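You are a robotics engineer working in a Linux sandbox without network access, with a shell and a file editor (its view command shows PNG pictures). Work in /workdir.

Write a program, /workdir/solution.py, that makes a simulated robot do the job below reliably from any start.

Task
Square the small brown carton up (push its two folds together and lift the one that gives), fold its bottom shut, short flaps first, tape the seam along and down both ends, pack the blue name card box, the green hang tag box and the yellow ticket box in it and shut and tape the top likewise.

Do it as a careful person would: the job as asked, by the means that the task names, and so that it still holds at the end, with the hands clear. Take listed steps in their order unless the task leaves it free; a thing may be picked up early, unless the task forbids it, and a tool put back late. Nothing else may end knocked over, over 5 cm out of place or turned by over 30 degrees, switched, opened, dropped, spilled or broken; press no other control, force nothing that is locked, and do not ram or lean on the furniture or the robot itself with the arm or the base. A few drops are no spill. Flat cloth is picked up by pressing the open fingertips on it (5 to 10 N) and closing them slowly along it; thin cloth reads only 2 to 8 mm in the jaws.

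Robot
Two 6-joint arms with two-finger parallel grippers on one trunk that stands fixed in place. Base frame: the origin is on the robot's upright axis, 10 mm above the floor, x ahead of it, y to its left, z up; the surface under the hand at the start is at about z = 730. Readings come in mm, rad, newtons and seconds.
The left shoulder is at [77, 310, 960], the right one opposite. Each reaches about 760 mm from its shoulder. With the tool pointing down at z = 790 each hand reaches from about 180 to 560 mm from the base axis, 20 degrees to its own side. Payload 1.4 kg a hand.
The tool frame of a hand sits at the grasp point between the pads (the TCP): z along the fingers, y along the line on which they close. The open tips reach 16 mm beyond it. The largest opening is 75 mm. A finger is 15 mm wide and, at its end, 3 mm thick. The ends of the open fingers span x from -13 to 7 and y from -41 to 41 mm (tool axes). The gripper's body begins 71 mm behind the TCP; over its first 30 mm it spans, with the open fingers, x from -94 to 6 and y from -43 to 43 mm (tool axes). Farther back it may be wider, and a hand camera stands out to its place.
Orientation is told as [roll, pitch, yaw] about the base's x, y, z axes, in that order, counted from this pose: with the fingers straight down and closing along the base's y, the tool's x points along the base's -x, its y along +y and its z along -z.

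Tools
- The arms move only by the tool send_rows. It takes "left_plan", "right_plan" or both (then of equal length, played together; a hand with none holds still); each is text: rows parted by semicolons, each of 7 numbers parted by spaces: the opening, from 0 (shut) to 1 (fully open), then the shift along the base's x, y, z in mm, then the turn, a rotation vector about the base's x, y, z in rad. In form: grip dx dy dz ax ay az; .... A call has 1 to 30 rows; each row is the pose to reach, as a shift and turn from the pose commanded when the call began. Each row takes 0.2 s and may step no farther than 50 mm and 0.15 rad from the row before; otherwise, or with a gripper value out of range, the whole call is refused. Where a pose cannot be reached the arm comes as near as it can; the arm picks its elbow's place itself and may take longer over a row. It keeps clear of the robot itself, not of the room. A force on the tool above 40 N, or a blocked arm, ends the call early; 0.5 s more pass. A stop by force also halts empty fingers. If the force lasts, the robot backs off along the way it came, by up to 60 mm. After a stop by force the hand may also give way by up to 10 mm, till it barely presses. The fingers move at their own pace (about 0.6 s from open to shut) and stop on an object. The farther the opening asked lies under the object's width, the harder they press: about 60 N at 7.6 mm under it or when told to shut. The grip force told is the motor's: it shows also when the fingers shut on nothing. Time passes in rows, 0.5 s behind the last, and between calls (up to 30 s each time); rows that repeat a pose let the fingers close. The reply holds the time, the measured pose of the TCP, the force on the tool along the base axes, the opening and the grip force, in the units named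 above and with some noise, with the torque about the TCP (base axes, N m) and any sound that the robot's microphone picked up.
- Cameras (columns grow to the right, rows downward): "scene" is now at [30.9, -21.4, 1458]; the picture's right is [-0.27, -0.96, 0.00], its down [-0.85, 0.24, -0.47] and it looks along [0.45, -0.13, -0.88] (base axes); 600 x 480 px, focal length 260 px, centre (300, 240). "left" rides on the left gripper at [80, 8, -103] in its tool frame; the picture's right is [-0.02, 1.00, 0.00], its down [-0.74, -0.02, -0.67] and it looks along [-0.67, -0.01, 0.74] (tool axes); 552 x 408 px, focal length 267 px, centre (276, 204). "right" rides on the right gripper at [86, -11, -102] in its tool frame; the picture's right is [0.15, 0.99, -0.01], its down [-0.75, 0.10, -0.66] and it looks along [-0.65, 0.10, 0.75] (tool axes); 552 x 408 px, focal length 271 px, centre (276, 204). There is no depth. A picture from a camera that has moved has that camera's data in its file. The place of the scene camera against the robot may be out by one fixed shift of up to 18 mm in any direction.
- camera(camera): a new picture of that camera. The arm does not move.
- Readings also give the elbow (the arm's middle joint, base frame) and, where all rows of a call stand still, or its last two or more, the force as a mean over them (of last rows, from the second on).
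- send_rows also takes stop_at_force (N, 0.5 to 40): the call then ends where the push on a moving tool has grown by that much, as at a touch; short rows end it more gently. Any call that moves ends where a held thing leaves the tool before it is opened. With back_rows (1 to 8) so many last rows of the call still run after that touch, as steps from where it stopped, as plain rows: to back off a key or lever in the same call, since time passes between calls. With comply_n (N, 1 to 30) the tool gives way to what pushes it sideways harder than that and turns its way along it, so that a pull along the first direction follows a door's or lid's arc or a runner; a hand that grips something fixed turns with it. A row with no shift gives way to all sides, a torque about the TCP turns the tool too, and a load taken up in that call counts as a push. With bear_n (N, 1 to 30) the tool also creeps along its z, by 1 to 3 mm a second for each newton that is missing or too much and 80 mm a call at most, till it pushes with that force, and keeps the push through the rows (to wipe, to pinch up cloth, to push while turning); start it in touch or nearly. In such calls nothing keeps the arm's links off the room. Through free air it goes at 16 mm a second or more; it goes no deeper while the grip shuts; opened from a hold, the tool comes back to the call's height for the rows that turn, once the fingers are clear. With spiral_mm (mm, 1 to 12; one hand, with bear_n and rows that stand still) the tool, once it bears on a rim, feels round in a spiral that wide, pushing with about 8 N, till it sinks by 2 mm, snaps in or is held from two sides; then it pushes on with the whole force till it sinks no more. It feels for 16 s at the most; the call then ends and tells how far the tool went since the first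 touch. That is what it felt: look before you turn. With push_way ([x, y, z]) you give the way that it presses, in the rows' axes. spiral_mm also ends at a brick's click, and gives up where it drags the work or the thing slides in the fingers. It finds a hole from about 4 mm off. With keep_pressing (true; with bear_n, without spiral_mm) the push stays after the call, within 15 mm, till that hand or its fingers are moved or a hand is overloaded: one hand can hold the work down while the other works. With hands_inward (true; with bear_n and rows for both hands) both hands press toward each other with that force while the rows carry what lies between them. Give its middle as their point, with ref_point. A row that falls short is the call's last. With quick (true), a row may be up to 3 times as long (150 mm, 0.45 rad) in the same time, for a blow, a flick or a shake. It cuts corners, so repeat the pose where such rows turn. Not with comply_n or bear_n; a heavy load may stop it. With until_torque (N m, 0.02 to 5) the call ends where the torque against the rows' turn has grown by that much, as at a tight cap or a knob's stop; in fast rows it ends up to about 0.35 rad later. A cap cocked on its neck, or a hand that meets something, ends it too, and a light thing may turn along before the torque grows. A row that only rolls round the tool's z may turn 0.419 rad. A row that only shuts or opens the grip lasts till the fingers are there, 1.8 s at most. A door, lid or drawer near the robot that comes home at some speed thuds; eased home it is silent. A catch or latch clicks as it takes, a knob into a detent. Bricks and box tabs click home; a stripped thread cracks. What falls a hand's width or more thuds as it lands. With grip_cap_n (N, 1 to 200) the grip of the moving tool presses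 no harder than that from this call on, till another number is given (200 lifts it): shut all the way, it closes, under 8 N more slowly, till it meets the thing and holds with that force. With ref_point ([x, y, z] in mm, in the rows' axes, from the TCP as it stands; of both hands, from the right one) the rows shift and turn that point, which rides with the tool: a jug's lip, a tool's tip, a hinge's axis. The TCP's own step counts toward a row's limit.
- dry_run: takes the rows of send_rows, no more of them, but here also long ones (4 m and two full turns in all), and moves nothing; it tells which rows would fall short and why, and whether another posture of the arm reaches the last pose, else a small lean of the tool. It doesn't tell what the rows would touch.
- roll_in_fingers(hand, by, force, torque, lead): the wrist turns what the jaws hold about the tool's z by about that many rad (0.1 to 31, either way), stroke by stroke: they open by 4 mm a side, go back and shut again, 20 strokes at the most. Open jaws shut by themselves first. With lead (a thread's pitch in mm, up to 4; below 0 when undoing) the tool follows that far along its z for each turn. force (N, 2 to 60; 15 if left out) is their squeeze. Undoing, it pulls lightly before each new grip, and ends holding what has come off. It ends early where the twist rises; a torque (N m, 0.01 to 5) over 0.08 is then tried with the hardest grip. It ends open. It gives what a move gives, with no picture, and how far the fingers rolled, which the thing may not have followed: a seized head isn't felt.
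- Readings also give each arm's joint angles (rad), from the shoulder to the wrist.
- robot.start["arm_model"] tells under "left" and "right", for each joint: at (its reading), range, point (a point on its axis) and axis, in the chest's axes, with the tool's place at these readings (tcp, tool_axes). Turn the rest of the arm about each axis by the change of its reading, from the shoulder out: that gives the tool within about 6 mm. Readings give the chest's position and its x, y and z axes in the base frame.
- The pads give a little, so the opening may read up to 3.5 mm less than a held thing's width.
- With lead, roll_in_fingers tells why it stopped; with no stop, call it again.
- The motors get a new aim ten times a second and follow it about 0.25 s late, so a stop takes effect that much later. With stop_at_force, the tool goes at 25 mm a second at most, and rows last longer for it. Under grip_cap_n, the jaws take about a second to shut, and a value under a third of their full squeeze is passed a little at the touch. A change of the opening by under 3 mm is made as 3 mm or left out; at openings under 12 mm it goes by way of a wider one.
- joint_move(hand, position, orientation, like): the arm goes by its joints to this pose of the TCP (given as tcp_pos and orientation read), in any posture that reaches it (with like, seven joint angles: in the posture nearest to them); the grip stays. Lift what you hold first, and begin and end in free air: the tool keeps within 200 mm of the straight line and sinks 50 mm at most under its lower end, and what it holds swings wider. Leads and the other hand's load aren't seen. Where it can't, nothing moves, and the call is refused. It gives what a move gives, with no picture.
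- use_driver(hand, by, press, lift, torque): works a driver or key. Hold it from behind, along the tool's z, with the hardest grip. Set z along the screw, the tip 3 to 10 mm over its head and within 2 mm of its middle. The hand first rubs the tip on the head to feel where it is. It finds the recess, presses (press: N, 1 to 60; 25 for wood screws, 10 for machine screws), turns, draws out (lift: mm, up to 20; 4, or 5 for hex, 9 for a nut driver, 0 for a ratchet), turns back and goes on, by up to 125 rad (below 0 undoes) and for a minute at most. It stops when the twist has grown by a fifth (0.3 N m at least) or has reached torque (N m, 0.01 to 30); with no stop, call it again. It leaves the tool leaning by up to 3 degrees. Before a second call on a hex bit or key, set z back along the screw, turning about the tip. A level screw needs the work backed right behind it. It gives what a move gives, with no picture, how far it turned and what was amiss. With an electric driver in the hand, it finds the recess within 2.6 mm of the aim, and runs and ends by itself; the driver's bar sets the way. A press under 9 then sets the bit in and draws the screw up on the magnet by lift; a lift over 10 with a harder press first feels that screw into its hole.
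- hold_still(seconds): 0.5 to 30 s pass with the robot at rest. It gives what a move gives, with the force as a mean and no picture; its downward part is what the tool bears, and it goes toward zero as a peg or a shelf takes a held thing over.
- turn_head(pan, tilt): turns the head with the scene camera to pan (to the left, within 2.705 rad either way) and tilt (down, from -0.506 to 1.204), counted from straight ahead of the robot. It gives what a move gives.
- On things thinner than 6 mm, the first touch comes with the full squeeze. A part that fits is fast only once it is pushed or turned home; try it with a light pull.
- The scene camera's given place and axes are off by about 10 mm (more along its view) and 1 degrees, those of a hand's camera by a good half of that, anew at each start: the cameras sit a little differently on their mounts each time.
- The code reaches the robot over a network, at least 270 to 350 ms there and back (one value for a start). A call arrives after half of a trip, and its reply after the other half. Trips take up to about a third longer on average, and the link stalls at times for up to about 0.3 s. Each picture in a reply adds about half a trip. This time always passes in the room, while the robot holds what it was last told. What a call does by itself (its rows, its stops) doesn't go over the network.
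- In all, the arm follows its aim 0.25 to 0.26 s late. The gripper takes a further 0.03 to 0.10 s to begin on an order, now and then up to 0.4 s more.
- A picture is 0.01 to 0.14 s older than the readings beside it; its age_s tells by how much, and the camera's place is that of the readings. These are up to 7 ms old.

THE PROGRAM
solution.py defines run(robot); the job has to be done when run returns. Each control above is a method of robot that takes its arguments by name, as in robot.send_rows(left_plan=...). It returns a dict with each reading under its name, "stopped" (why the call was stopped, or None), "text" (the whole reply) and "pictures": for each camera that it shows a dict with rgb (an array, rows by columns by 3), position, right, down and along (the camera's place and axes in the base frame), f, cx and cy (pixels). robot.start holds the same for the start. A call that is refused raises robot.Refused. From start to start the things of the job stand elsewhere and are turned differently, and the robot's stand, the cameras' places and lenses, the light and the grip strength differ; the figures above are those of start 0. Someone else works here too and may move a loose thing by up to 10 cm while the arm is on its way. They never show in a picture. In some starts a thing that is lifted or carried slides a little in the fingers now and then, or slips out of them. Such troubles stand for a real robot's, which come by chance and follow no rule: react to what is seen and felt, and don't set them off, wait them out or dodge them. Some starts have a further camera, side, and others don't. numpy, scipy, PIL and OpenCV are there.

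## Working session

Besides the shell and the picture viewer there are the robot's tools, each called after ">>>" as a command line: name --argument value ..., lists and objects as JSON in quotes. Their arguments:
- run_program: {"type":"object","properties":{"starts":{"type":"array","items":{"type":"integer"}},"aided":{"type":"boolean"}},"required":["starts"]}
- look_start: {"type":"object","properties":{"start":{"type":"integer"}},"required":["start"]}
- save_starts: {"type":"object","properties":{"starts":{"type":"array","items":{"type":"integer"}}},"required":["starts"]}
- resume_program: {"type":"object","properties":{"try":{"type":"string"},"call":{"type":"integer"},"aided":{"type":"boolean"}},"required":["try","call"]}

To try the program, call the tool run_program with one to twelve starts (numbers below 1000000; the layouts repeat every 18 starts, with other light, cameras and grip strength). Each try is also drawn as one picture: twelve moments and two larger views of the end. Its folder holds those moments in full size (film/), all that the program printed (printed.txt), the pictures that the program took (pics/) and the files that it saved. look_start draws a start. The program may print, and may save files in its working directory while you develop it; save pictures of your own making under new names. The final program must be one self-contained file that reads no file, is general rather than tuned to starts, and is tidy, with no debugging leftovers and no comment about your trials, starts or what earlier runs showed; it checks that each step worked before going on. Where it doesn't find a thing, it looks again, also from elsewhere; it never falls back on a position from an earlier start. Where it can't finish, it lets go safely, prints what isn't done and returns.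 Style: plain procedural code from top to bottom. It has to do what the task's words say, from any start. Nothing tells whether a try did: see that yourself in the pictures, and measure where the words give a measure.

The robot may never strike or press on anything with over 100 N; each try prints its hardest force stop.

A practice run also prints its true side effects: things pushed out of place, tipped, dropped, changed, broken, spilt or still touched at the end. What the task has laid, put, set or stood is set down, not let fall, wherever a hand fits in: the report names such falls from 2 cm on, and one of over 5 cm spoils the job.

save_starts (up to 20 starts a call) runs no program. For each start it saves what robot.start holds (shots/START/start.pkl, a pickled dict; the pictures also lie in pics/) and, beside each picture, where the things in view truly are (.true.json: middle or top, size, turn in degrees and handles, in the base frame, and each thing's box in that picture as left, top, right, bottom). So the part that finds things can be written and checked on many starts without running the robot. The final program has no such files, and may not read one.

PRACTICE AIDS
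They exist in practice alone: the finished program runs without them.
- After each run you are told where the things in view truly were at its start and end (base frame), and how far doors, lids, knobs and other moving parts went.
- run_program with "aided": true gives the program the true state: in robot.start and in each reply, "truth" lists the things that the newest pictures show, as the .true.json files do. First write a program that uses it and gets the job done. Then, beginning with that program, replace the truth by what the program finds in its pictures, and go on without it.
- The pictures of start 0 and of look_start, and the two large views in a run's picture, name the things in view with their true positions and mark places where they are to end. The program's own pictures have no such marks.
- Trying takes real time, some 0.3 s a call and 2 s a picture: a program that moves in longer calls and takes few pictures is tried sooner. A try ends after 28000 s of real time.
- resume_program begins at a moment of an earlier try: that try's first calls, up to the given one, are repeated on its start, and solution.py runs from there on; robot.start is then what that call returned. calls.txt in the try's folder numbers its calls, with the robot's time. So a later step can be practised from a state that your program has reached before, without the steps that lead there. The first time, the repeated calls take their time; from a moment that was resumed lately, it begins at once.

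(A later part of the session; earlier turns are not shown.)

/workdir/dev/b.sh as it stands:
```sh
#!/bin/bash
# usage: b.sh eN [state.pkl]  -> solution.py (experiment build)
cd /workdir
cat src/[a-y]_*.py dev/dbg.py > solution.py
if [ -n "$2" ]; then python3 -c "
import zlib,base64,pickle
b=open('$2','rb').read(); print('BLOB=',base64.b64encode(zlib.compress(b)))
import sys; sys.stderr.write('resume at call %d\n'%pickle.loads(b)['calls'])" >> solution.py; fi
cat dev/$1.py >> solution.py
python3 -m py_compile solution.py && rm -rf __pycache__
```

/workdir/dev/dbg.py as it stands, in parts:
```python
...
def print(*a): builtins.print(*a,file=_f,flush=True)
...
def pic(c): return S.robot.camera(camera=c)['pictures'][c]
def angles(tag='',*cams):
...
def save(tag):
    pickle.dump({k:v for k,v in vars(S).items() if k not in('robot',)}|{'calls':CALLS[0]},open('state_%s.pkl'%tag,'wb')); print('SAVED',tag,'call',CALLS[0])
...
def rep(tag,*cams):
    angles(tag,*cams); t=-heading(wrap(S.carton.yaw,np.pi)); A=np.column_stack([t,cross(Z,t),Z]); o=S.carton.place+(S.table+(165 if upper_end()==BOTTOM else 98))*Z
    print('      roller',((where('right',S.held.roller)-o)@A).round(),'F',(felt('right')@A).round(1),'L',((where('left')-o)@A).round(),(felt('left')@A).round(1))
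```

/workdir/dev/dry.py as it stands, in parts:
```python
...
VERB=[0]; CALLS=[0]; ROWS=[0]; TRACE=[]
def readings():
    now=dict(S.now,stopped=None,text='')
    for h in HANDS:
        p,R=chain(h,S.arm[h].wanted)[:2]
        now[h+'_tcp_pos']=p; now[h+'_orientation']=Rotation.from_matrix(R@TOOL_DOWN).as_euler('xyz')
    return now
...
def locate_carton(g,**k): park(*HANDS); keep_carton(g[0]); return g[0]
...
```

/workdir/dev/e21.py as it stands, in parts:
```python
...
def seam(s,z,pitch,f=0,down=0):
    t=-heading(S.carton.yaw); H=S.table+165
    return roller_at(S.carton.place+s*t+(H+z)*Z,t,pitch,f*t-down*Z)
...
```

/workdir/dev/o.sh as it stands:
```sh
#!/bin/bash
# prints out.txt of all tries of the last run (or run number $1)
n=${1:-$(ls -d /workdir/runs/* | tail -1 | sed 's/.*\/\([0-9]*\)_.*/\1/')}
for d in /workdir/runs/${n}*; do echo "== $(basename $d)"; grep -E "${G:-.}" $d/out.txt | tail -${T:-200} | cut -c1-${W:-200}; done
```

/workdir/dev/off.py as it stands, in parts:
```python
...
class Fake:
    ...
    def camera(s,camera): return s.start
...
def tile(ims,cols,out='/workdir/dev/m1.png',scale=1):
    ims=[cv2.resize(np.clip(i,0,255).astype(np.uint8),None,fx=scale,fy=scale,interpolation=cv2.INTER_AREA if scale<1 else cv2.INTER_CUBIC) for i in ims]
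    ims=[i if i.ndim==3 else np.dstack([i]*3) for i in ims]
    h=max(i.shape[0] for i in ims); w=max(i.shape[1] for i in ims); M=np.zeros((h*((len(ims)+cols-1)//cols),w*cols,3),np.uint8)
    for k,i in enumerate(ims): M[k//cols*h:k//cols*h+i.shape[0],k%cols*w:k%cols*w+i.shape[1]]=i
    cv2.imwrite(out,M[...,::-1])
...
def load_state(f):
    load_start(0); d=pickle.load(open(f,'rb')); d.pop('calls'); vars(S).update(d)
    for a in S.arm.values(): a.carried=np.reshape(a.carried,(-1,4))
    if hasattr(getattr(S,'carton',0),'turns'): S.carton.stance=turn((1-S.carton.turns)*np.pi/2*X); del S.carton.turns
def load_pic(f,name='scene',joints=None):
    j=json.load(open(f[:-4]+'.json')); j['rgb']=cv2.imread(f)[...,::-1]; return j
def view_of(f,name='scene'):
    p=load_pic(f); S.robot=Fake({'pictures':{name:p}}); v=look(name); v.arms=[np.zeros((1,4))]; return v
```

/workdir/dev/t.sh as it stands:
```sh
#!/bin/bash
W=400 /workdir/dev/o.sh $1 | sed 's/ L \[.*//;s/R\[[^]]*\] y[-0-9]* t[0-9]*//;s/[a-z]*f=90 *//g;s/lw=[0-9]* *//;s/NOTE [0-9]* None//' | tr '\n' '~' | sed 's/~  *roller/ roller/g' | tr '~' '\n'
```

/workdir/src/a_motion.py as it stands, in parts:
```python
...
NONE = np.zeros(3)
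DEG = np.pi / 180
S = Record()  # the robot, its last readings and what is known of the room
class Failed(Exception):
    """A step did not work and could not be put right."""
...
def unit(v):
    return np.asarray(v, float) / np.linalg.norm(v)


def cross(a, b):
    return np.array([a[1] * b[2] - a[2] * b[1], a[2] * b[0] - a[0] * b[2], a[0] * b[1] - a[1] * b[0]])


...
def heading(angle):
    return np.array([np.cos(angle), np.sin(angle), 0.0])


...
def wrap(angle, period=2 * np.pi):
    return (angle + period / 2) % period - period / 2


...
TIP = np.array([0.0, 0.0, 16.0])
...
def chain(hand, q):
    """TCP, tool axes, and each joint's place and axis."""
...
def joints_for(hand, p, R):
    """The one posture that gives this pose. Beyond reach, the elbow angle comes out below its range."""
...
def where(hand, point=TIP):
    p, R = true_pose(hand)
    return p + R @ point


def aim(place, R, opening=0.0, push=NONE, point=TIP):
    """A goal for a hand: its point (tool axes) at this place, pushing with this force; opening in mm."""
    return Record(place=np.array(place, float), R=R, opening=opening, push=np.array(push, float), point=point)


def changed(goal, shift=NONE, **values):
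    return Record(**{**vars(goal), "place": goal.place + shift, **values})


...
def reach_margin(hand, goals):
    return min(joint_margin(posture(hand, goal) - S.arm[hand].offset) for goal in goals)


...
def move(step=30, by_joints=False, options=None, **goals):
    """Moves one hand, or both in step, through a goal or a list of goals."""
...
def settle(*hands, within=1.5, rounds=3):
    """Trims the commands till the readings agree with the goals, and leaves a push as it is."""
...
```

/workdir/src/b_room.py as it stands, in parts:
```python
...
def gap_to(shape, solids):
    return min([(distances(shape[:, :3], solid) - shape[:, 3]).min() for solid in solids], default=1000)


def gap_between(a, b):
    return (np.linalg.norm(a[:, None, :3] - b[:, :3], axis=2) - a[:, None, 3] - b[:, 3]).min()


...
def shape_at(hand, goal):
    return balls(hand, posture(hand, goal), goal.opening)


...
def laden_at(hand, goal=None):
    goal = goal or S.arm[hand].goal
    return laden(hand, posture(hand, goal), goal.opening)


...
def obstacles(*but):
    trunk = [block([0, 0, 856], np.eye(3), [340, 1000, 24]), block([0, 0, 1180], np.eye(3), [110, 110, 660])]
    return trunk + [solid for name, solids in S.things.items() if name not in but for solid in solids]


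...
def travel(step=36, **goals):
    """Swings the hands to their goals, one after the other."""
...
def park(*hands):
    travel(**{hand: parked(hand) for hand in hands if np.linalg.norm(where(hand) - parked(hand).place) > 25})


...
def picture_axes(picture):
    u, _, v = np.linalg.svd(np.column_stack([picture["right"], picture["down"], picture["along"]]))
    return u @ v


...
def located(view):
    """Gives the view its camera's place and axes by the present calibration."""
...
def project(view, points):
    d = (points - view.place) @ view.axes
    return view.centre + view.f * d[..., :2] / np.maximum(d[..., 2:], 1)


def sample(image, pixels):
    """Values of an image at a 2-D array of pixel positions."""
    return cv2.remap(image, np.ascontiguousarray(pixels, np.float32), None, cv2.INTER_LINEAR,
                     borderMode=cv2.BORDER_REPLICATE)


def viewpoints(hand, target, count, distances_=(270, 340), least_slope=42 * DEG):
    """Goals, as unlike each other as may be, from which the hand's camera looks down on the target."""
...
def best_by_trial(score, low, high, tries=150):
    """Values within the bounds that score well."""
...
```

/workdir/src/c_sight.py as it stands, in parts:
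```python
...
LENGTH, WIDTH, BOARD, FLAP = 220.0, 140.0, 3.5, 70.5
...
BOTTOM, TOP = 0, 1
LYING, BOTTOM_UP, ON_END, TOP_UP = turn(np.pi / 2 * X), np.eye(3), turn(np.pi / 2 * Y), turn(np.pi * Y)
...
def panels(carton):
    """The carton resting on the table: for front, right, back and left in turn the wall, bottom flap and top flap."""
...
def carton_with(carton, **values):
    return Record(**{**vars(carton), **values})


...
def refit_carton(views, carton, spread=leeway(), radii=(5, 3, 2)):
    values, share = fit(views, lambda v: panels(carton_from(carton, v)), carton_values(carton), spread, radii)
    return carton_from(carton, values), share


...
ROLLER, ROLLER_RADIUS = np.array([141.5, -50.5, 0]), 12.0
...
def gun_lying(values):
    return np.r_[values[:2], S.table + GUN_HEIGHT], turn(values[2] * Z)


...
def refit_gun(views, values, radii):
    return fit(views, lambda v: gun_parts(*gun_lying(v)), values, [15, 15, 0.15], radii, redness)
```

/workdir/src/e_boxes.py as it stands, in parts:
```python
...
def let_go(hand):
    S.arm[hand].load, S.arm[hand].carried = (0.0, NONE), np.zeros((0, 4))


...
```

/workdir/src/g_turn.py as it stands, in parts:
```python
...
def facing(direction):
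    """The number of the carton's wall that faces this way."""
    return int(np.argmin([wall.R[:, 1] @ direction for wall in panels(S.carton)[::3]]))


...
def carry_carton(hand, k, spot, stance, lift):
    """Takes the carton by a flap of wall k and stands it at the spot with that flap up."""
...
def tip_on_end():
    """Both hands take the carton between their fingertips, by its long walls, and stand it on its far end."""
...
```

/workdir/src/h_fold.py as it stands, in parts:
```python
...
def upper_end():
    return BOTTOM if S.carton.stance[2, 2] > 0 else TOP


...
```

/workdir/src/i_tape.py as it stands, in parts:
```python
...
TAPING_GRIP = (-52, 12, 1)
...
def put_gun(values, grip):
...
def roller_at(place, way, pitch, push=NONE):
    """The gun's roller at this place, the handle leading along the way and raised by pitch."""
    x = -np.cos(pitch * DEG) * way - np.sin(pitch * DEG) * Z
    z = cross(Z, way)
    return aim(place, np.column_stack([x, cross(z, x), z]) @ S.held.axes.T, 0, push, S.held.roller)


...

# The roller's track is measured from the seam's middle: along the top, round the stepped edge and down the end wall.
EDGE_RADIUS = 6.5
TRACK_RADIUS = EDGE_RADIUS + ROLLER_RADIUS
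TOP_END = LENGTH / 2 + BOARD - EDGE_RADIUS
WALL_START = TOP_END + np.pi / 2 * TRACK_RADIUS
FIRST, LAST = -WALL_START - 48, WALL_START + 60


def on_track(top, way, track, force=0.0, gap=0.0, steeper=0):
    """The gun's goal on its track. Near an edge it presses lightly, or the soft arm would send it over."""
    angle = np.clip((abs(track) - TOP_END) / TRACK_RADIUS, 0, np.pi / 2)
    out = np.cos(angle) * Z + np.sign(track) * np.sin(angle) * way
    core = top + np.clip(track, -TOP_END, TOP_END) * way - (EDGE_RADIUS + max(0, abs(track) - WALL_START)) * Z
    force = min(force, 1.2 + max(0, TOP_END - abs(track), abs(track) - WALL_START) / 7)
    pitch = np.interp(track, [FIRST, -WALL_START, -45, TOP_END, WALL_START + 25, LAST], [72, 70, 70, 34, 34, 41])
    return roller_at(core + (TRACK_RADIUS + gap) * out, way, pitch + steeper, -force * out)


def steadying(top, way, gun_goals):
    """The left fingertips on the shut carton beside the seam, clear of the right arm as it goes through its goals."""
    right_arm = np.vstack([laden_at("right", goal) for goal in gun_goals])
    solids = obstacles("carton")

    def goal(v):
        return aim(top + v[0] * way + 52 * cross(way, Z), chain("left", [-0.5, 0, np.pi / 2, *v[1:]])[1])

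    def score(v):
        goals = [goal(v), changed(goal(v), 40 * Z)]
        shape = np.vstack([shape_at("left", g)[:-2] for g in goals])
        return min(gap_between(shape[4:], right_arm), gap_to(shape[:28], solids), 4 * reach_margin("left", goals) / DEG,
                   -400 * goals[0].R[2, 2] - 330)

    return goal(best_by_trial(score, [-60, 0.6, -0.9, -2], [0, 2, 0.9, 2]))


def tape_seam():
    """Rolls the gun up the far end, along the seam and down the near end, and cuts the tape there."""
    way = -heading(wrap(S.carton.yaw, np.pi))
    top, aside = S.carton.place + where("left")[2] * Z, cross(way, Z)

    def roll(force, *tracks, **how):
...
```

```bash
cd /workdir && dev/t.sh | sed 's/ y-1 t90 sh=87//'
```

```text
== 052_start22
## 210 -131 [-140.   -7.] 517.1  S[440 -11 853] roller [-138.    0.   -6.] F [-0.8 -0.   4.3]
## 211 -184 [-141.  -64.] 520.0  S[440 -11 853] roller [-139.   -1.  -63.] F [-0.5  0.2  5.4]
## 214 -184 [-126.  -64.] 523.7  S[440 -11 853] roller [-130.    3.  -62.] F [ 0.9 -3.   2. ]
## 216 -184 [-126.  -64.] 526.0  S[440 -11 853] roller [-125.    2.  -62.] F [ 4.4 -3.7  1.9]
## 219 -166 [-125.  -46.] 529.8  S[440 -11 853] roller [-124.    3.  -48.] F [ 4.1 -3.4  3.8]
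## 220 -152 [-125.  -32.] 531.4  S[440 -11 853] roller [-124.   -0.  -32.] F [ 2.2 -2.5  2.8]
## 223 -141 [-125.  -21.] 535.0  S[440 -11 853] roller [-124.   -5.  -14.] F [ 1.1 -0.3  4.7]
## 224 -131 [-125.  -11.] 536.3  S[440 -11 853] roller [-125.   -2.  -10.] F [ 0.8 -0.   5.1]
## 226 -121 [-120.   -2.] 539.2  S[440 -11 853] roller [-119.   -1.    1.] F [ 0.5 -0.7  3.3]
## 228 -111 [-111.    2.] 541.5  S[440 -11 853] roller [-111.   -1.    5.] F [ 0.2 -0.3  3.7]
## 230 -101 [-101.    3.] 544.0  S[440 -11 853] roller [-102.   -0.    5.] F [ 0.  -0.4  2.2]
## 231 -90 [-90.   3.] 545.4  S[440 -11 853] roller [-90.  -0.   5.] F [ 0.1 -0.5  1. ]
 ['heard: rip']
## 234 -75 [-75.   3.] 549.1  S[440 -11 853] roller [-78.  -0.   3.] F [ 1.1 -0.1 -0.3]
 ['heard: rip']
 ['heard: rip']
## 237 -45 [-45.   3.] 553.5  S[440 -11 853] roller [-46.   1.   1.] F [ 2.   0.1 -4.2]
## 237 top 553.5  S[440 -11 853] roller [-46.   1.   1.] F [ 2.   0.1 -4.2]
SAVED top call 237
## 240 held 566.1  S[440 -12 853] roller [-45.   1.   2.] F [ 1.9  0.1 -4.3]
SAVED steady call 240
 ['heard: rip, rip']
## 243 -10 [-10.   3.] 571.6  S[440 -12 853] roller [-2. -1.  3.] F [-0.3 -0.3 -3.1]
 ['heard: rip, rip']
## 244 25 [25.  3.] 574.9  S[440 -12 853] roller [27.  1.  2.] F [ 1.1  0.5 -1.6]
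 ['heard: rip']
## 245 55 [55.  3.] 577.5  S[440 -12 853] roller [57.  1.  2.] F [2.5 2.  0.4]
 ['heard: rip']
## 246 75 [75.  3.] 579.7  S[440 -12 853] roller [76. -0.  3.] F [4.2 3.7 2.7]
 ['heard: rip']
## 249 90 [90.  3.] 583.8  S[440 -12 853] roller [92. -1.  4.] F [0.4 0.5 0.3]
## 250 101 [101.   3.] 585.5  S[440 -12 853] roller [102.  -1.   5.] F [2.4 1.7 3.8]
## 251 111 [111.   3.] 586.9  S[440 -12 853] roller [113.  -2.   3.] F [2.4 2.2 5. ]
## 254 121 [120.  -2.] 590.2  S[440 -12 853] roller [120.   2.  -4.] F [-0.2 -0.6  2.6]
## 257 131 [125. -11.] 593.9  S[440 -12 853] roller [124.   6. -16.] F [2.4 2.  6.2]
## 260 141 [126. -21.] 597.4  S[440 -12 853] roller [117.  -2.  -4.] F [-0.5  1.   1.8]
## 263 152 [126. -32.] 601.1  S[440 -12 853] roller [114.  -8.  -3.] F [-4.6 -0.5 -1.5]
 ['heard: rip']
## 266 166 [126. -46.] 604.8  S[440 -14 853] roller [74. 24.  5.] F [1.2 1.5 0.4]
## 268 wall 604.8  S[440 -14 853] roller [74. 24.  5.] F [1.2 1.5 0.4]
## 271 181 [ 73. -61.] 610.7  S[440 -14 853] roller [ 7. 29.  3.] F [0.9 0.6 0.8]
## 274 196 [ 73. -76.] 614.2  S[440 -14 853] roller [-2. 26.  2.] F [2.4 1.7 0.8]
## 275 down 614.2  S[440 -14 853] roller [-2. 26.  2.] F [2.4 1.7 0.8]
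SAVED down call 275
## 278 196 [ 73. -76.] 619.2  S[440 -14 853] roller [-13.  24.   3.] F [1.4 1.  1. ]
 ['heard: snap']
## 281 196 [ 76. -76.] 623.3  S[440 -14 853] roller [-18.  17.   3.] F [4.  3.3 4. ]
 ['heard: rip']
 ['heard: rip']
## 286 end 635.4  sh=87
SAVED taped call 286
## 293 end 662.4 S[440 -13 853]
SAVED put call 293
```

```bash
cd /workdir && python3 -c "
import cv2,glob,numpy as np
p=sorted(glob.glob('runs/052_start22/pics/*.png'))
sc=[cv2.imread(f) for f in p if 'scene' in f]; lf=[cv2.imread(f) for f in p if 'left' in f]
a=[cv2.resize(i[110:314,110:386],(552,408),interpolation=cv2.INTER_CUBIC) for i in (sc[0],sc[-1])]
cv2.imwrite('dev/m1.png',np.vstack([np.hstack(a),np.hstack(lf[-2:])]))"
```

```text
(no output)
```

View /workdir/dev/m1.png

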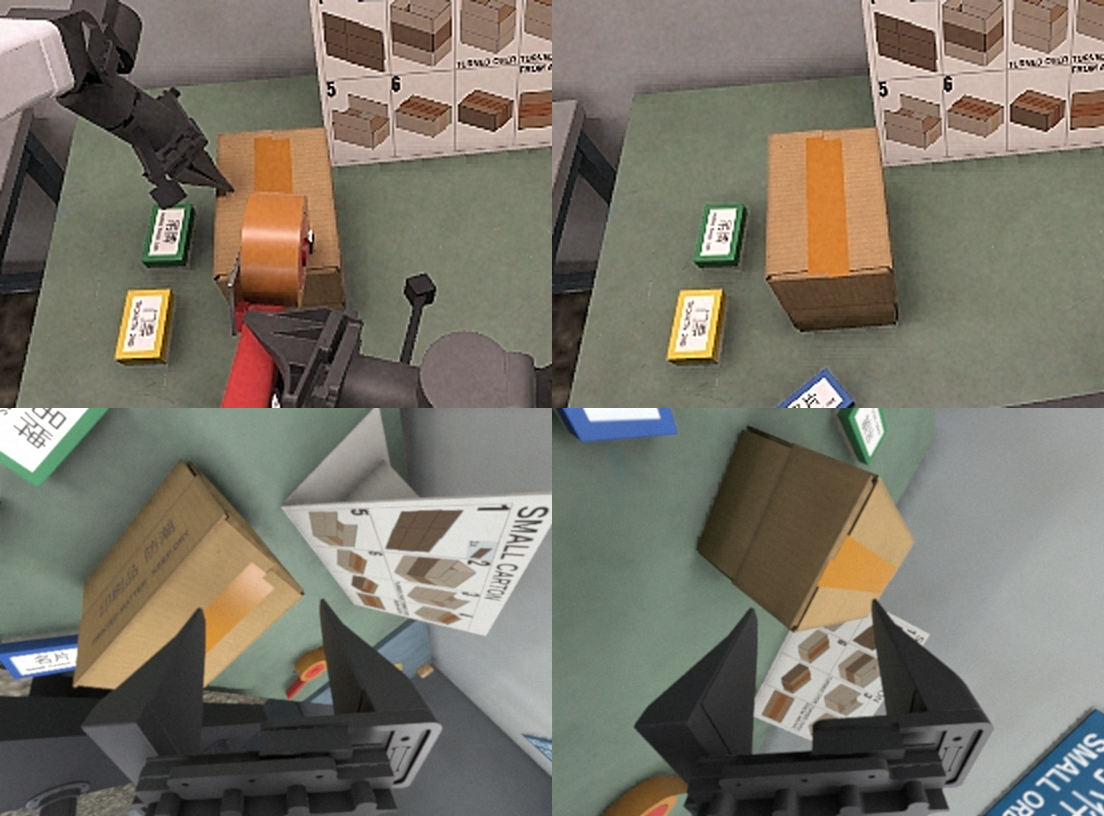

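```bash
cd /workdir
cat > dev/e26.py <<'EOF'
def main(robot):
    VERB[0]=0; top=S.top; way=-heading(wrap(S.carton.yaw,np.pi))
    def roll(force,*tracks,cams=(),**how):
        for track in tracks:
            g=on_track(top,way,track,force,**how)
            move(6,right=changed(g,push=force*unit(g.push+1e-9)))
            settle("right",within=2.5,rounds=2); rep('%d F%.1f'%(track,force),*cams)
    roll(0,-45); roll(0,-45,0,gap=10); roll(6,0,20); roll(1.8,20,55); roll(6,55,75,cams=('scene',))
    roll(0,75); roll(0,100,121,141,gap=6); roll(0,170,gap=4,cams=('scene',)); roll(2,170); roll(6.5,170,cams=('scene',)); save('wall'); roll(6.5,183,LAST,cams=('scene',)); save('down')
    S.heard=""
    for steeper in (8,14,20,26):
        roll(6,LAST,steeper=steeper,gap=0.45*(steeper-8))
        if "snap" in S.heard: break
    move(8, right=[changed(S.arm["right"].goal, push=NONE), on_track(top, way, LAST, gap=20, steeper=8)])
    move(15, right=on_track(top, way, WALL_START - 14, gap=50, steeper=20))
    g=changed(S.arm['left'].goal,push=NONE); move(12,left=[g,changed(g,60*Z)]); park('left'); angles('end','scene')
    put_gun(S.gun,TAPING_GRIP); park('right'); angles('end','scene'); save('put')
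    for s in (-1,):
        t=S.carton.place+s*113*X+(S.table+160)*Z; V=viewpoints('left',t,40,(190,230),10*DEG)
        g=max(V,key=lambda g:unit(g.place+g.R@(S.camera['left'].place-TIP)-t)@(s*X+0.9*Z)); travel(left=g); pic('left')
EOF
dev/b.sh e26 runs/052_start22/state_steady.pkl
```

```text
resume at call 240
```

>>> resume_program --try "052_start22" --call 240 --aided true

```text
start 22: the program ran to its end; ended at 686 s after 71 calls; force stops 0; side effects: none; picture: runs/053_start22/film.png
truly, at the start (base frame, mm): small brown carton middle [332.0, -135.0, 739.0], turned -93.0 degrees; blue name card box middle [216.0, 116.0, 753.0], turned -56.0 degrees; small brown carton inside top [293.0, -133.0, 810.0], turned -93.0 degrees; green hang tag box middle [467.0, 127.0, 753.0], turned -155.0 degrees; yellow ticket box middle [349.0, 198.0, 753.0], turned 151.0 degrees; small brown carton left bottom flap middle [257.0, -91.0, 745.0], turned to 0.0 degrees (shut 90.0, open 0.0); small brown carton front bottom flap middle [251.0, -131.0, 739.0], turned to 0.0 degrees (shut 90.0, open 0.0); small brown carton left wall middle [334.0, -95.0, 745.0], turned to 2.0 degrees (shut 90.0, open 0.0); small brown carton left top flap middle [412.0, -100.0, 745.0], turned to 0.0 degrees (shut 90.0, open 0.0); small brown carton front top flap middle [413.0, -140.0, 739.0], turned to 0.0 degrees (shut 90.0, open 0.0); small brown carton back bottom flap middle [243.0, -270.0, 747.0], turned to 0.0 degrees (shut 90.0, open 0.0); small brown carton back wall middle [324.0, -275.0, 747.0], turned to 178.0 degrees (shut 90.0, open 0.0); small brown carton back top flap middle [405.0, -280.0, 747.0], turned to 0.0 degrees (shut 90.0, open 0.0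)
truly, at the end (base frame, mm): small brown carton middle [447.0, -15.0, 853.0], turned 1.0 degrees; blue name card box middle [216.0, 116.0, 753.0], turned -56.0 degrees; small brown carton inside top [446.0, 57.0, 893.0], turned 1.0 degrees; green hang tag box middle [502.0, 238.0, 753.0], turned 173.0 degrees; yellow ticket box middle [358.0, 264.0, 753.0], turned 174.0 degrees; small brown carton left bottom flap middle [373.0, 54.0, 895.0], turned to 90.0 degrees (shut 90.0, open 0.0); small brown carton left wall middle [337.0, 55.0, 853.0], turned to 87.3 degrees (shut 90.0, open 0.0); small brown carton front bottom flap middle [447.0, 21.0, 899.0], turned to 90.2 degrees (shut 90.0, open 0.0); small brown carton left top flap middle [337.0, 55.0, 776.0], turned to 0.0 degrees (shut 90.0, open 0.0); small brown carton back bottom flap middle [452.0, 93.0, 899.0], turned to 90.3 degrees (shut 90.0, open 0.0); small brown carton back wall middle [451.0, 129.0, 853.0], turned to 92.7 degrees (shut 90.0, open 0.0); small brown carton front top flap middle [447.0, -14.0, 772.0], turned to 1.5 degrees (shut 90.0, open 0.0); small brown carton back top flap middle [451.0, 129.0, 772.0], turned to 0.3 degrees (shut 90.0, open 0.0); red tape gun middle [320.0, -536.0, 766.0], turned 18.0 degrees
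truly, parts that move: small brown carton left bottom flap turns from 90 (shut) to 0 (open) degrees: 0 at the start, 0 to 90.1 on the way, 90 at the end; small brown carton front bottom flap turns from 90 (shut) to 0 (open) degrees: 0 at the start, 0 to 90.4 on the way, 90.2 at the end; small brown carton left wall turns from 90 (shut) to 0 (open) degrees: 2 at the start, 2 to 87.3 on the way, 87.3 at the end; small brown carton left top flap turns from 90 (shut) to 0 (open) degrees: 0 at the start, 0 to 0 on the way, 0 at the end; small brown carton front top flap turns from 90 (shut) to 0 (open) degrees: 0 at the start, 0 to 1.5 on the way, 1.5 at the end; small brown carton back bottom flap turns from 90 (shut) to 0 (open) degrees: 0 at the start, 0 to 90.3 on the way, 90.3 at the end; small brown carton back wall turns from 90 (shut) to 0 (open) degrees: 178 at the start, 92.7 to 178 on the way, 92.7 at the end; small brown carton back top flap turns from 90 (shut) to 0 (open) degrees: 0 at the start, 0 to 0.3 on the way, 0.3 at the end
```

```bash
cd /workdir && dev/t.sh | sed 's/ y-1 t90 sh=87//'; python3 -c "
import cv2,glob,numpy as np
p=sorted(glob.glob('runs/053_start22/pics/*.png'))
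sc=[cv2.imread(f) for f in p if 'scene' in f]; lf=[cv2.imread(f) for f in p if 'left' in f]
a=[cv2.resize(i[150:314,160:300],(350,410),interpolation=cv2.INTER_CUBIC) for i in (sc[3],sc[4],sc[6])]
b=[cv2.resize(sc[-1][150:313,130:329],(498,408),interpolation=cv2.INTER_CUBIC),lf[-1]]
cv2.imwrite('dev/m1.png',np.vstack([np.hstack(a),np.hstack(b)]))"
```

```text
== 053_start22
## 243 -45 F0.0 569.8  S[440 -12 853] roller [-40.  -0.   6.] F [-0.9 -0.2  3.9]
## 246 -45 F0.0 573.1  S[440 -12 853] roller [-44.   0.  10.] F [-0.5  0.1  4.5]
## 249 0 F0.0 579.0  S[440 -12 853] roller [ 0.  1. 12.] F [-0.   0.3  5.1]
 ['heard: rip']
## 252 0 F6.0 582.9  S[440 -12 853] roller [-3.  2.  3.] F [2.1 1.8 1.7]
 ['heard: rip']
## 255 20 F6.0 587.1  S[440 -12 853] roller [19.  1.  3.] F [2.1 1.1 0.7]
## 256 20 F1.8 588.3  S[440 -12 853] roller [20. -2.  5.] F [1.  0.4 3.3]
## 259 55 F1.8 593.4  S[440 -12 853] roller [57. -2.  5.] F [0.8 1.4 3.3]
 ['heard: rip']
## 261 55 F6.0 594.6  S[440 -12 853] roller [56.  1.  3.] F [1.9 2.3 0.5]
 ['heard: rip']
## 265 75 F6.0 599.2  S[440 -12 853] roller [74.  2.  3.] F [4.1 2.7 1.8]
## 268 75 F0.0 603.2  S[440 -12 853] roller [77. -1.  5.] F [-1.2 -1.5  1.8]
## 270 100 F0.0 606.4  S[440 -12 853] roller [101.  -2.  11.] F [1.7 1.3 5.7]
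## 273 121 F0.0 610.4  S[440 -12 853] roller [124.   1.   3.] F [0.6 0.  3.9]
## 274 141 F0.0 612.4  S[440 -12 853] roller [132.   1. -22.] F [1.7 1.  4.9]
## 276 170 F0.0 614.7  S[440 -12 853] roller [130.   1. -51.] F [ 0.1 -0.8  3.1]
## 279 170 F2.0 618.4  S[440 -13 853] roller [122.   3. -47.] F [-1.8 -1.2  2.2]
 ['heard: snap, rip']
## 283 170 F6.5 621.7  S[445 -14 853] y1 t90 sh=87 roller [117.   7. -45.] F [-3.1  1.2  5.9]
SAVED wall call 283
 ['heard: rip']
## 287 183 F6.5 625.6  S[447 -14 853] y1 t90 sh=87 roller [114.   2. -52.] F [-4.9  0.1  2.5]
## 291 196 F6.5 629.8  S[447 -14 853] y1 t90 sh=87 roller [114.   5. -68.] F [-3.2  2.2  4.7]
SAVED down call 291
## 294 196 F6.0 635.1  S[447 -14 853] y1 t90 sh=87 roller [116.   4. -69.] F [-3.1  2.1  5.9]
 ['heard: snap']
## 297 196 F6.0 639.4  S[447 -14 853] y1 t90 sh=87 roller [116.   0. -66.] F [-1.3  5.3  9.9]
## 302 end 652.0  S[447 -15 853] y1 t90 sh=87
## 309 end 678.8 S[447 -15 853] y1 t90 sh=87
SAVED put call 309
```

View /workdir/dev/m1.png

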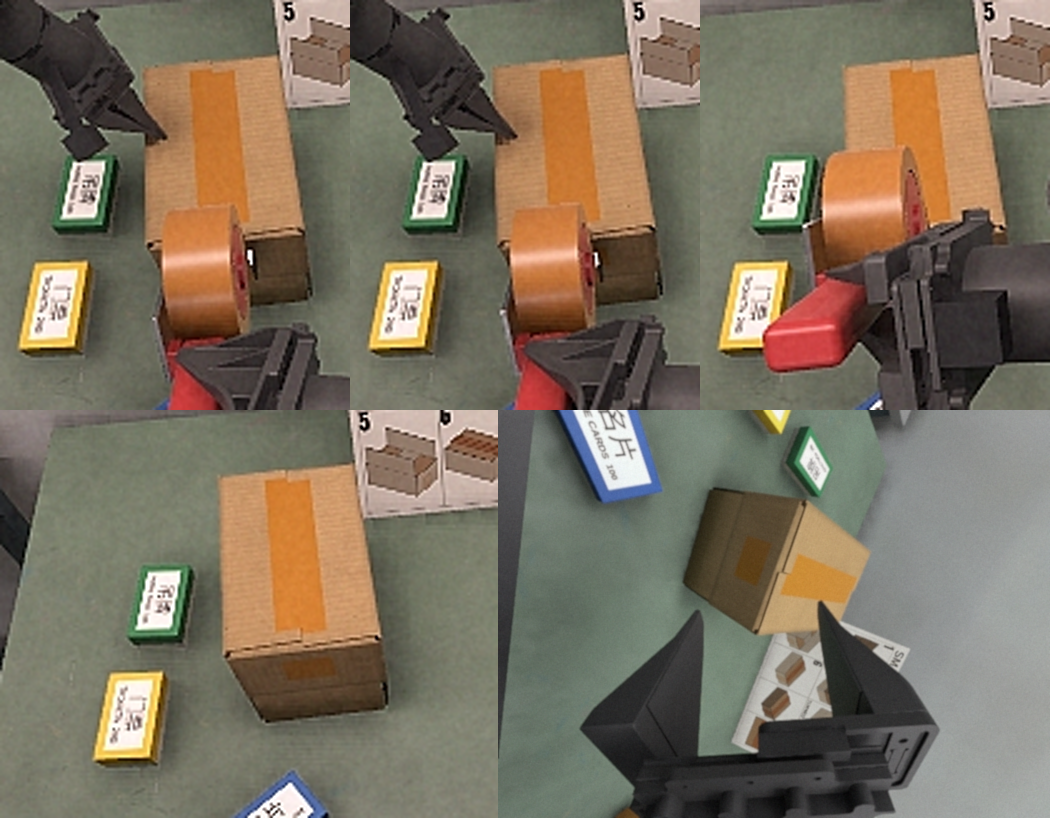

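```bash
cd /workdir && cat >> dev/off.py <<'EOF'
def hand_view(f):
    name='left' if 'left' in f else 'right'; p=load_pic(f); c=S.camera[name]; R=picture_axes(p)@c.axes.T; t=np.array(p['position'])-R@c.place
    v=view_of(f,name); v.joints=joints_for(name,t,R); return located(v)
def rectified(v,o,a,b,ra,rb,k=3):
    A,B=np.meshgrid(np.arange(*ra,1/k),np.arange(*rb,1/k)); im=np.clip(sample(v.rgb,project(v,o+A[...,None]*a+B[...,None]*b)),0,255).astype(np.uint8).copy()
    for x in range(int(np.ceil(ra[0]/10))*10,ra[1],10):
        u=int((x-ra[0])*k); cv2.line(im,(u,0),(u,8),(255,255,255))
        if x%20==0: cv2.putText(im,str(x),(u-10,20),0,0.35,(255,255,255))
    return im
EOF
cat > dev/t8.py <<'EOF'
exec(open('dev/off.py').read())
ims=[]
for run in ('053','052'):
    load_state(f'runs/{run}_start22/state_put.pkl'); P=sorted(glob.glob(f'runs/{run}_start22/pics/*.png'))
    v=hand_view([f for f in P if 'left' in f][-1]); s=view_of([f for f in P if 'scene' in f][-1])
    c,sh=refit_carton([v,s],carton_with(S.carton,shear=87.3*DEG),radii=(12,8,5,3,2)); print(c.place,c.yaw/DEG,sh); W=panels(c)[9]
    ims+=[rectified(v,W.middle+49*Z-1.75*W.R[:,1],-Z,W.R[:,0],(-15,110),(-40,40))*2.0,rectified(s,c.place+(S.table+165)*Z,-heading(c.yaw),Y,(-125,125),(-40,40))]
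cv2.imwrite('dev/m1.png',np.clip(np.vstack([np.hstack(ims[:2]),np.hstack(ims[2:])]),0,255)[...,::-1].astype(np.uint8))
EOF
python3 dev/t8.py
```

```text
[455.2   53.76   0.  ] 0.6115157530577007 0.44904458598726116
[450.24  55.07   0.  ] -1.840593888288302 0.5637583892617449
```

View /workdir/dev/m1.png

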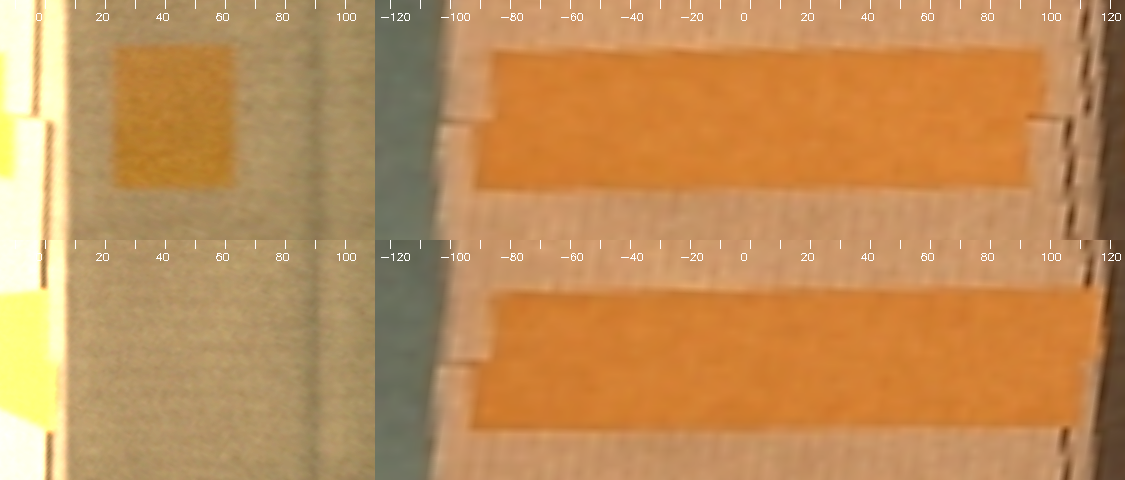

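```bash
cd /workdir
cat > dev/t9.py <<'EOF'
exec(open('dev/off.py').read())
load_state('runs/050_start22/state_gun.pkl'); let_go('right'); v=hand_view('runs/050_start22/pics/225_right.png'); p,R=gun_lying(S.gun)
ims=[]
for z in (-26,24):
    im=rectified(v,p+z*Z,R[:,0],-R[:,1],(-40,170),(-70,80),3)
    P=lambda x,y:(int((x+40)*3),int((70-y)*3))
    cv2.circle(im,P(141.5,-50.5),36,(255,255,0))
    for y in range(-70,0,10): cv2.line(im,P(-40,y),P(-35,y),(255,255,255)); cv2.putText(im,str(y),P(-34,y-1),0,0.35,(255,255,255))
    for pit,c in ((72,(255,0,0)),(80,(0,255,255))):
        w=np.array([-np.cos(pit*DEG),-np.sin(pit*DEG)]); u=np.array([-np.sin(pit*DEG),np.cos(pit*DEG)]); a=ROLLER[:2]+12*w; cv2.line(im,P(*a),P(*(a+46*u)),c)
    ims.append(im)
tile(ims,2)
EOF
python3 dev/t9.py
```

```text
(no output)
```

View /workdir/dev/m1.png

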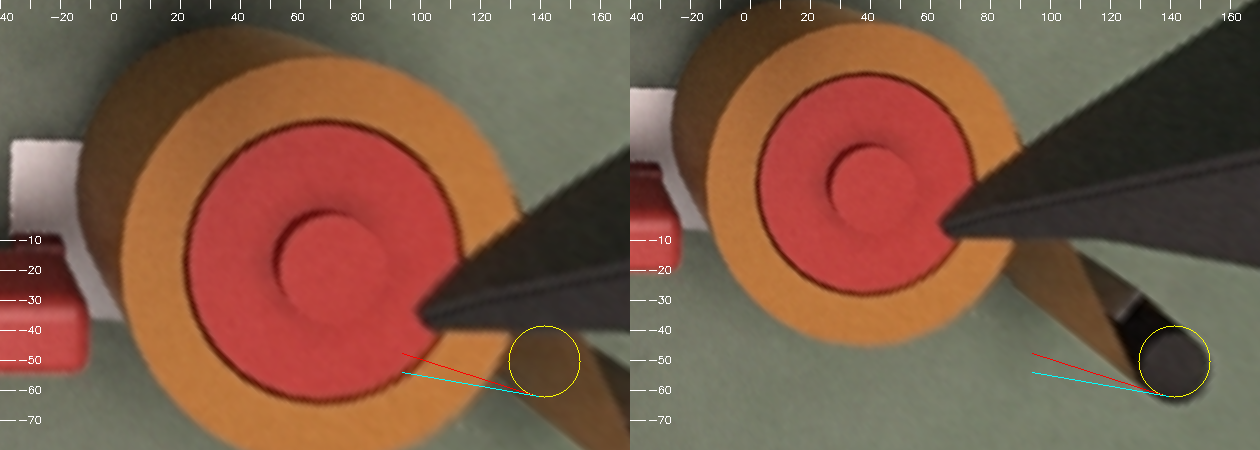

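```bash
cd /workdir && cat > dev/t9.py <<'EOF'
exec(open('dev/off.py').read())
load_state('runs/036_start22/state_short.pkl'); F=sorted(glob.glob('runs/036_start22/pics/*right.png')); print(F); V=[hand_view(f) for f in F[:4]]
g=refit_gun(V,S.gun,(12,8,5,3,2))[0]; p,R=gun_lying(g)
ims=[]
for v in V:
    im=rectified(v,p-26*Z,R[:,0],-R[:,1],(-40,170),(-20,80),2)
    P=lambda x,y:(int((x+40)*2),int((20-y)*2))
    cv2.circle(im,P(141.5,-50.5),24,(255,255,0))
    for y in range(-70,0,10): cv2.line(im,P(-40,y),P(-35,y),(255,255,255)); cv2.putText(im,str(y),P(-34,y-1),0,0.35,(255,255,255))
    for pit,c in ((72,(255,0,0)),(80,(0,255,255))):
        w=np.array([-np.cos(pit*DEG),-np.sin(pit*DEG)]); u=np.array([-np.sin(pit*DEG),np.cos(pit*DEG)]); a=ROLLER[:2]+12*w; cv2.line(im,P(*a),P(*(a+46*u)),c)
    ims.append(im)
tile(ims,2)
EOF
python3 dev/t9.py
```

```text
['runs/036_start22/pics/245_right.png']
```

View /workdir/dev/m1.png

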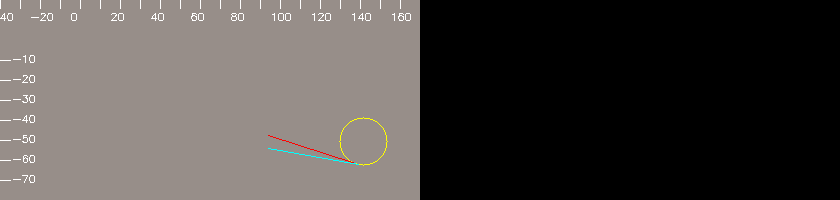

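```bash
cd /workdir && python3 - <<'EOF'
s=open('/workdir/src/i_tape.py').read()
a=s.index("# The roller's track")
s=s[:a]+'''# The roller's track is measured from the seam's middle: along the top, round the stepped edge and down the end wall.
EDGE_RADIUS = 6.5
TRACK_RADIUS = EDGE_RADIUS + ROLLER_RADIUS
TOP_END = LENGTH / 2 + BOARD - EDGE_RADIUS
END = TOP_END + np.pi / 2 * TRACK_RADIUS - EDGE_RADIUS  # END + d lies d below the top
ROLLING_FORCE = 7.5


def on_track(track, force=0.0, gap=0.0, steeper=0):
    top, way = S.seam.top, S.seam.way
    angle = np.clip((abs(track) - TOP_END) / TRACK_RADIUS, 0, np.pi / 2)
    out = np.cos(angle) * Z + np.sign(track) * np.sin(angle) * way
    core = top + np.clip(track, -TOP_END, TOP_END) * way - max(EDGE_RADIUS, abs(track) - END) * Z
    pitch = np.interp(track, [-END - 20, -END, -45, TOP_END, END + 30, END + 57], [74, 70, 70, 38, 36, 41])
    return roller_at(core + (TRACK_RADIUS + gap) * out, way, pitch + steeper, -force * out)


def roll(*tracks, force=ROLLING_FORCE, gap=0.0):
    """Tells whether tape was heard coming off the roll on the way."""
    S.heard = ""
    for track in tracks:
        move(6, right=on_track(track, force, gap))
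        settle("right", within=2.5, rounds=2); rep('%d F%.0f %s'%(track,force,(S.arm['right'].goal.place-S.carton.place-(S.table+(165 if upper_end()==BOTTOM else 98))*Z)@np.c_[S.seam.way,Z]//1))
    return "rip" in S.heard


def press_on(track):
    """Sets the roller on the carton and presses till the tape sticks. The touch tells where the face is."""
    roll(track, force=0, gap=5)
    stuck = False
    for force in (2, ROLLING_FORCE, 9.5, 11.5):
        stuck |= roll(track, force=force)
        goal = S.arm["right"].goal
        S.seam.top = S.seam.top + goal.push * ((where("right", goal.point) - goal.place) @ goal.push) / force ** 2
        if stuck and force >= ROLLING_FORCE:
            return
    raise Failed("the tape does not stick")


def round_edge(start, limit, landing):
    """Pressing, the soft arm would shoot over the edge. So it creeps up till more tape comes, and goes round free."""
    roll(start)
    for track in np.linspace(start + 7, limit, 6):
        if roll(track):
            break
    move(6, right=[on_track(track)] + [on_track(t, gap=8) for t in np.linspace(track + 5, landing - 5, 6)])
    press_on(landing)


def steadying(gun_goals):
    """The left fingertips on the taped seam, clear of the right arm as it goes through its goals."""
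    right_arm = np.vstack([laden_at("right", goal) for goal in gun_goals])
    solids = obstacles("carton")

    def goal(v):
        return aim(S.seam.top + v[0] * S.seam.way, chain("left", [-0.5, 0, np.pi / 2, *v[1:]])[1], 20)

    def score(v):
        goals = [goal(v), changed(goal(v), 40 * Z)]
        shape = np.vstack([shape_at("left", g)[:-2] for g in goals])
        return min(gap_between(shape, right_arm), gap_to(shape[:28], solids), 4 * reach_margin("left", goals) / DEG,
                   -800 * goals[0].R[2, 2] - 740)

    return goal(best_by_trial(score, [-40, 0.6, -0.9, -2], [10, 2, 0.9, 2]))


def cut_tape(track):
    """Tilts the gun till its blade meets the wall."""
    S.heard = ""
    for steeper in range(6, 31, 4):
        move(6, right=on_track(track, 6, 0.45 * max(0, steeper - 8), steeper)); rep('cut %d'%steeper)
        if "snap" in S.heard:
            move(8, right=[changed(S.arm["right"].goal, push=NONE), on_track(track, gap=25, steeper=steeper)])
            return
    raise Failed("the tape is not cut")


def tape_seam():
    """Rolls the gun up the far end, along the seam and down the near end, while the left hand holds the flaps."""
    holding = changed(S.arm["left"].goal, push=NONE)
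    way = -heading(wrap(S.carton.yaw, np.pi))
    S.seam = Record(top=S.carton.place + where("left")[2] * Z, way=way)
    travel(22, right=on_track(-TOP_END - 5, gap=35, steeper=-6))
    roll(-END, -END - 52, force=0, gap=15)
    press_on(-END - 52)
    round_edge(-END - 34, -END - 12, -88)
    roll(-62, -41); save('top')
    move(12, left=[holding, changed(holding, 20 * Z + 10 * way), changed(holding, 35 * Z + 20 * way + 150 * cross(way, Z))])
    park("left")
    roll(-10, 20, 50, 75)
    steady = steadying([on_track(track) for track in np.linspace(75, END + 57, 4)])
    travel(left=changed(steady, 40 * Z))
    settle("left", within=3)
    move(6, left=[steady, changed(steady, push=-19 * Z)]); rep('held','scene'); save('steady')
    round_edge(81, 105, END + 32)
    roll(END + 45, END + 57); save('down')
    cut_tape(END + 57)
    move(15, right=on_track(END - 8, gap=50, steeper=20))
    move(12, left=[steady, changed(steady, 60 * Z)])
    park("left")
'''
open('/workdir/src/i_tape.py','w').write(s)
EOF
cat > dev/e25.py <<'EOF'
def main(robot):
    VERB[0]=0
    tape_seam(); angles('end','scene'); save('taped')
    put_gun(S.gun,TAPING_GRIP); locate_carton([S.carton]); save('put')
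    tip_on_end(); save('end')
    carry_carton('left',facing(X),S.folding,TOP_UP,25); save('over')
EOF
python3 dev/dry.py e25 runs/050_start22/state_held.pkl; dev/b.sh e25 runs/050_start22/state_held.pkl
```

```text
Traceback (most recent call last):
  File "/workdir/dev/dry.py", line 69, in <module>
    load_state(sys.argv[2]); S.robot=Dry(); exec(compile(open('/workdir/dev/%s.py'%sys.argv[1]).read(),sys.argv[1],'exec')); main(S.robot); print('calls',CALLS[0],'rows',ROWS[0])
                                                                                                                             ~~~~^^^^^^^^^
  File "e25", line 3, in main
    exec(open('/workdir/dev/off.py').read())
        ^^^^^^^^^^^
  File "/workdir/src/i_tape.py", line 171, in tape_seam
    press_on(-END - 52)
    ~~~~~~~~^^^^^^^^^^^
  File "/workdir/src/i_tape.py", line 123, in press_on
    raise Failed("the tape does not stick")
Failed: the tape does not stick
resume at call 204
```

```bash
cd /workdir && sed -i "s/stopped=None,text='')/stopped=None,text='heard: rip, snap')/" dev/dry.py; python3 dev/dry.py e25 runs/050_start22/state_held.pkl; dev/b.sh e25 runs/050_start22/state_held.pkl
```

```text
SAVE top calls 16 rows 130
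SAVE steady calls 24 rows 233
   ! 26 round_edge:132 tape_seam:181 {'r trunk': -5}
   ! 27 roll:108 press_on:115 {'r trunk': -3}
SAVE down calls 32 rows 275
   ! 35 tape_seam:185 main:3 {'l j3': -4}
   ! 36 travel:115 park:126 {'l j3': -2}
SAVE taped calls 37 rows 339
SAVE put calls 43 rows 444
   ! 47 go:66 tip_on_end:69 {'r j3': -1}
   ! 48 go:66 tip_on_end:71 {'l j3': -4, 'r j3': 0}
   ! 49 go:66 tip_on_end:72 {'l j3': -3}
SAVE end calls 57 rows 687
   ! 57 travel:115 carry_carton:39 {'l j5': -67}
   ! 59 carry_carton:41 main:6 {'l j5': -67}
   ! 60 carry_carton:42 main:6 {'l j5': -67}
   ! 61 carry_carton:44 main:6 {'l j5': -63, 'l carton': -24}
   ! 63 carry_carton:45 main:6 {'l carton': -22}
   ! 64 carry_carton:46 main:6 {'l carton': -22}
SAVE over calls 66 rows 838
calls 66 rows 838resume at call 204
```

>>> resume_program --try "050_start22" --call 204 --aided true

```text
start 22: the program ran to its end; ended at 536 s after 20 calls; force stops 0; side effects: small carton back bottom is still touched; small carton front bottom is still touched; order gun is still touched; picture: runs/054_start22/film.png
truly, at the start (base frame, mm): small brown carton middle [332.0, -135.0, 739.0], turned -93.0 degrees; blue name card box middle [216.0, 116.0, 753.0], turned -56.0 degrees; small brown carton inside top [293.0, -133.0, 810.0], turned -93.0 degrees; green hang tag box middle [467.0, 127.0, 753.0], turned -155.0 degrees; yellow ticket box middle [349.0, 198.0, 753.0], turned 151.0 degrees; small brown carton left bottom flap middle [257.0, -91.0, 745.0], turned to 0.0 degrees (shut 90.0, open 0.0); small brown carton front bottom flap middle [251.0, -131.0, 739.0], turned to 0.0 degrees (shut 90.0, open 0.0); small brown carton left wall middle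 [334.0, -95.0, 745.0], turned to 2.0 degrees (shut 90.0, open 0.0); small brown carton left top flap middle [412.0, -100.0, 745.0], turned to 0.0 degrees (shut 90.0, open 0.0); small brown carton front top flap middle [413.0, -140.0, 739.0], turned to 0.0 degrees (shut 90.0, open 0.0); small brown carton back bottom flap middle [243.0, -270.0, 747.0], turned to 0.0 degrees (shut 90.0, open 0.0); small brown carton back wall middle [324.0, -275.0, 747.0], turned to 178.0 degrees (shut 90.0, open 0.0); small brown carton back top flap middle [405.0, -280.0, 747.0], turned to 0.0 degrees (shut 90.0, open 0.0)
truly, at the end (base frame, mm): small brown carton middle [432.0, -10.0, 853.0], turned 0.0 degrees; blue name card box middle [216.0, 116.0, 753.0], turned -56.0 degrees; small brown carton inside top [432.0, 62.0, 893.0], turned 0.0 degrees; green hang tag box middle [502.0, 238.0, 753.0], turned 173.0 degrees; yellow ticket box middle [358.0, 264.0, 753.0], turned 174.0 degrees; small brown carton left bottom flap middle [359.0, 61.0, 895.0], turned to 90.0 degrees (shut 90.0, open 0.0); small brown carton front bottom flap middle [432.0, 26.0, 899.0], turned to 90.3 degrees (shut 90.0, open 0.0); small brown carton back bottom flap middle [439.0, 98.0, 899.0], turned to 90.3 degrees (shut 90.0, open 0.0); red tape gun middle [568.0, 55.0, 994.0], turned 3.0 degrees; small brown carton left wall middle [323.0, 63.0, 853.0], turned to 87.2 degrees (shut 90.0, open 0.0); small brown carton back wall middle [439.0, 134.0, 853.0], turned to 92.8 degrees (shut 90.0, open 0.0); small brown carton left top flap middle [323.0, 63.0, 776.0], turned to 0.0 degrees (shut 90.0, open 0.0); leaflet middle [698.0, -227.0, 870.0], turned -92.0 degrees
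truly, parts that move: small brown carton left bottom flap turns from 90 (shut) to 0 (open) degrees: 0 at the start, 0 to 90 on the way, 90 at the end; small brown carton front bottom flap turns from 90 (shut) to 0 (open) degrees: 0 at the start, 0 to 90.3 on the way, 90.3 at the end; small brown carton left wall turns from 90 (shut) to 0 (open) degrees: 2 at the start, 2 to 87.3 on the way, 87.2 at the end; small brown carton left top flap turns from 90 (shut) to 0 (open) degrees: 0 at the start, 0 to 0 on the way, 0 at the end; small brown carton front top flap turns from 90 (shut) to 0 (open) degrees: 0 at the start, 0 to 0 on the way, 0 at the end; small brown carton back bottom flap turns from 90 (shut) to 0 (open) degrees: 0 at the start, 0 to 90.3 on the way, 90.3 at the end; small brown carton back wall turns from 90 (shut) to 0 (open) degrees: 178 at the start, 92.7 to 178 on the way, 92.8 at the end; small brown carton back top flap turns from 90 (shut) to 0 (open) degrees: 0 at the start, 0 to 0 on the way, 0 at the end
```

```bash
cd /workdir && dev/t.sh | sed 's/ y-1 t90 sh=87//'
```

```text
== 054_start22
## 209 -129 F0 [-139.   -4.] 516.0  S[440 -12 853] roller [-139.   -1.   -3.] F [-0.7  0.2  4. ]
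## 211 -181 F0 [-141.  -61.] 520.1  S[440 -11 853] roller [-140.   -1.  -62.] F [-0.8  0.4  5. ]
## 214 -181 F0 [-131.  -61.] 523.5  S[440 -11 853] roller [-131.   -1.  -59.] F [-0.7 -1.   3.9]
## 215 -181 F2 [-126.  -61.] 524.8  S[440 -11 853] roller [-127.    0.  -63.] F [ 1.2 -1.1  3.5]
## 218 -181 F8 [-127.  -61.] 528.5  S[440 -11 853] roller [-118.    0.  -63.] F [ 5.5 -3.   2.8]
## 221 -181 F10 [-119.  -61.] 532.0  S[435 -12 853] roller [-112.    4.  -64.] F [ 7.8 -3.9  4.7]
## 224 -181 F12 [-112.  -61.] 535.9  S[432 -10 853] y0 t90 sh=87 roller [-102.    1.  -68.] F [ 9.2 -5.5  1.5]
  File "solution.py", line 1692, in run
    main(robot)
  File "solution.py", line 1728, in main
    tape_seam(); angles('end','scene'); save('taped')
  File "solution.py", line 1624, in tape_seam
    press_on(-END - 52)
  File "solution.py", line 1576, in press_on
    raise Failed("the tape does not stick")
<run_path>.Failed: the tape does not stick
SAVED crash call 224
```

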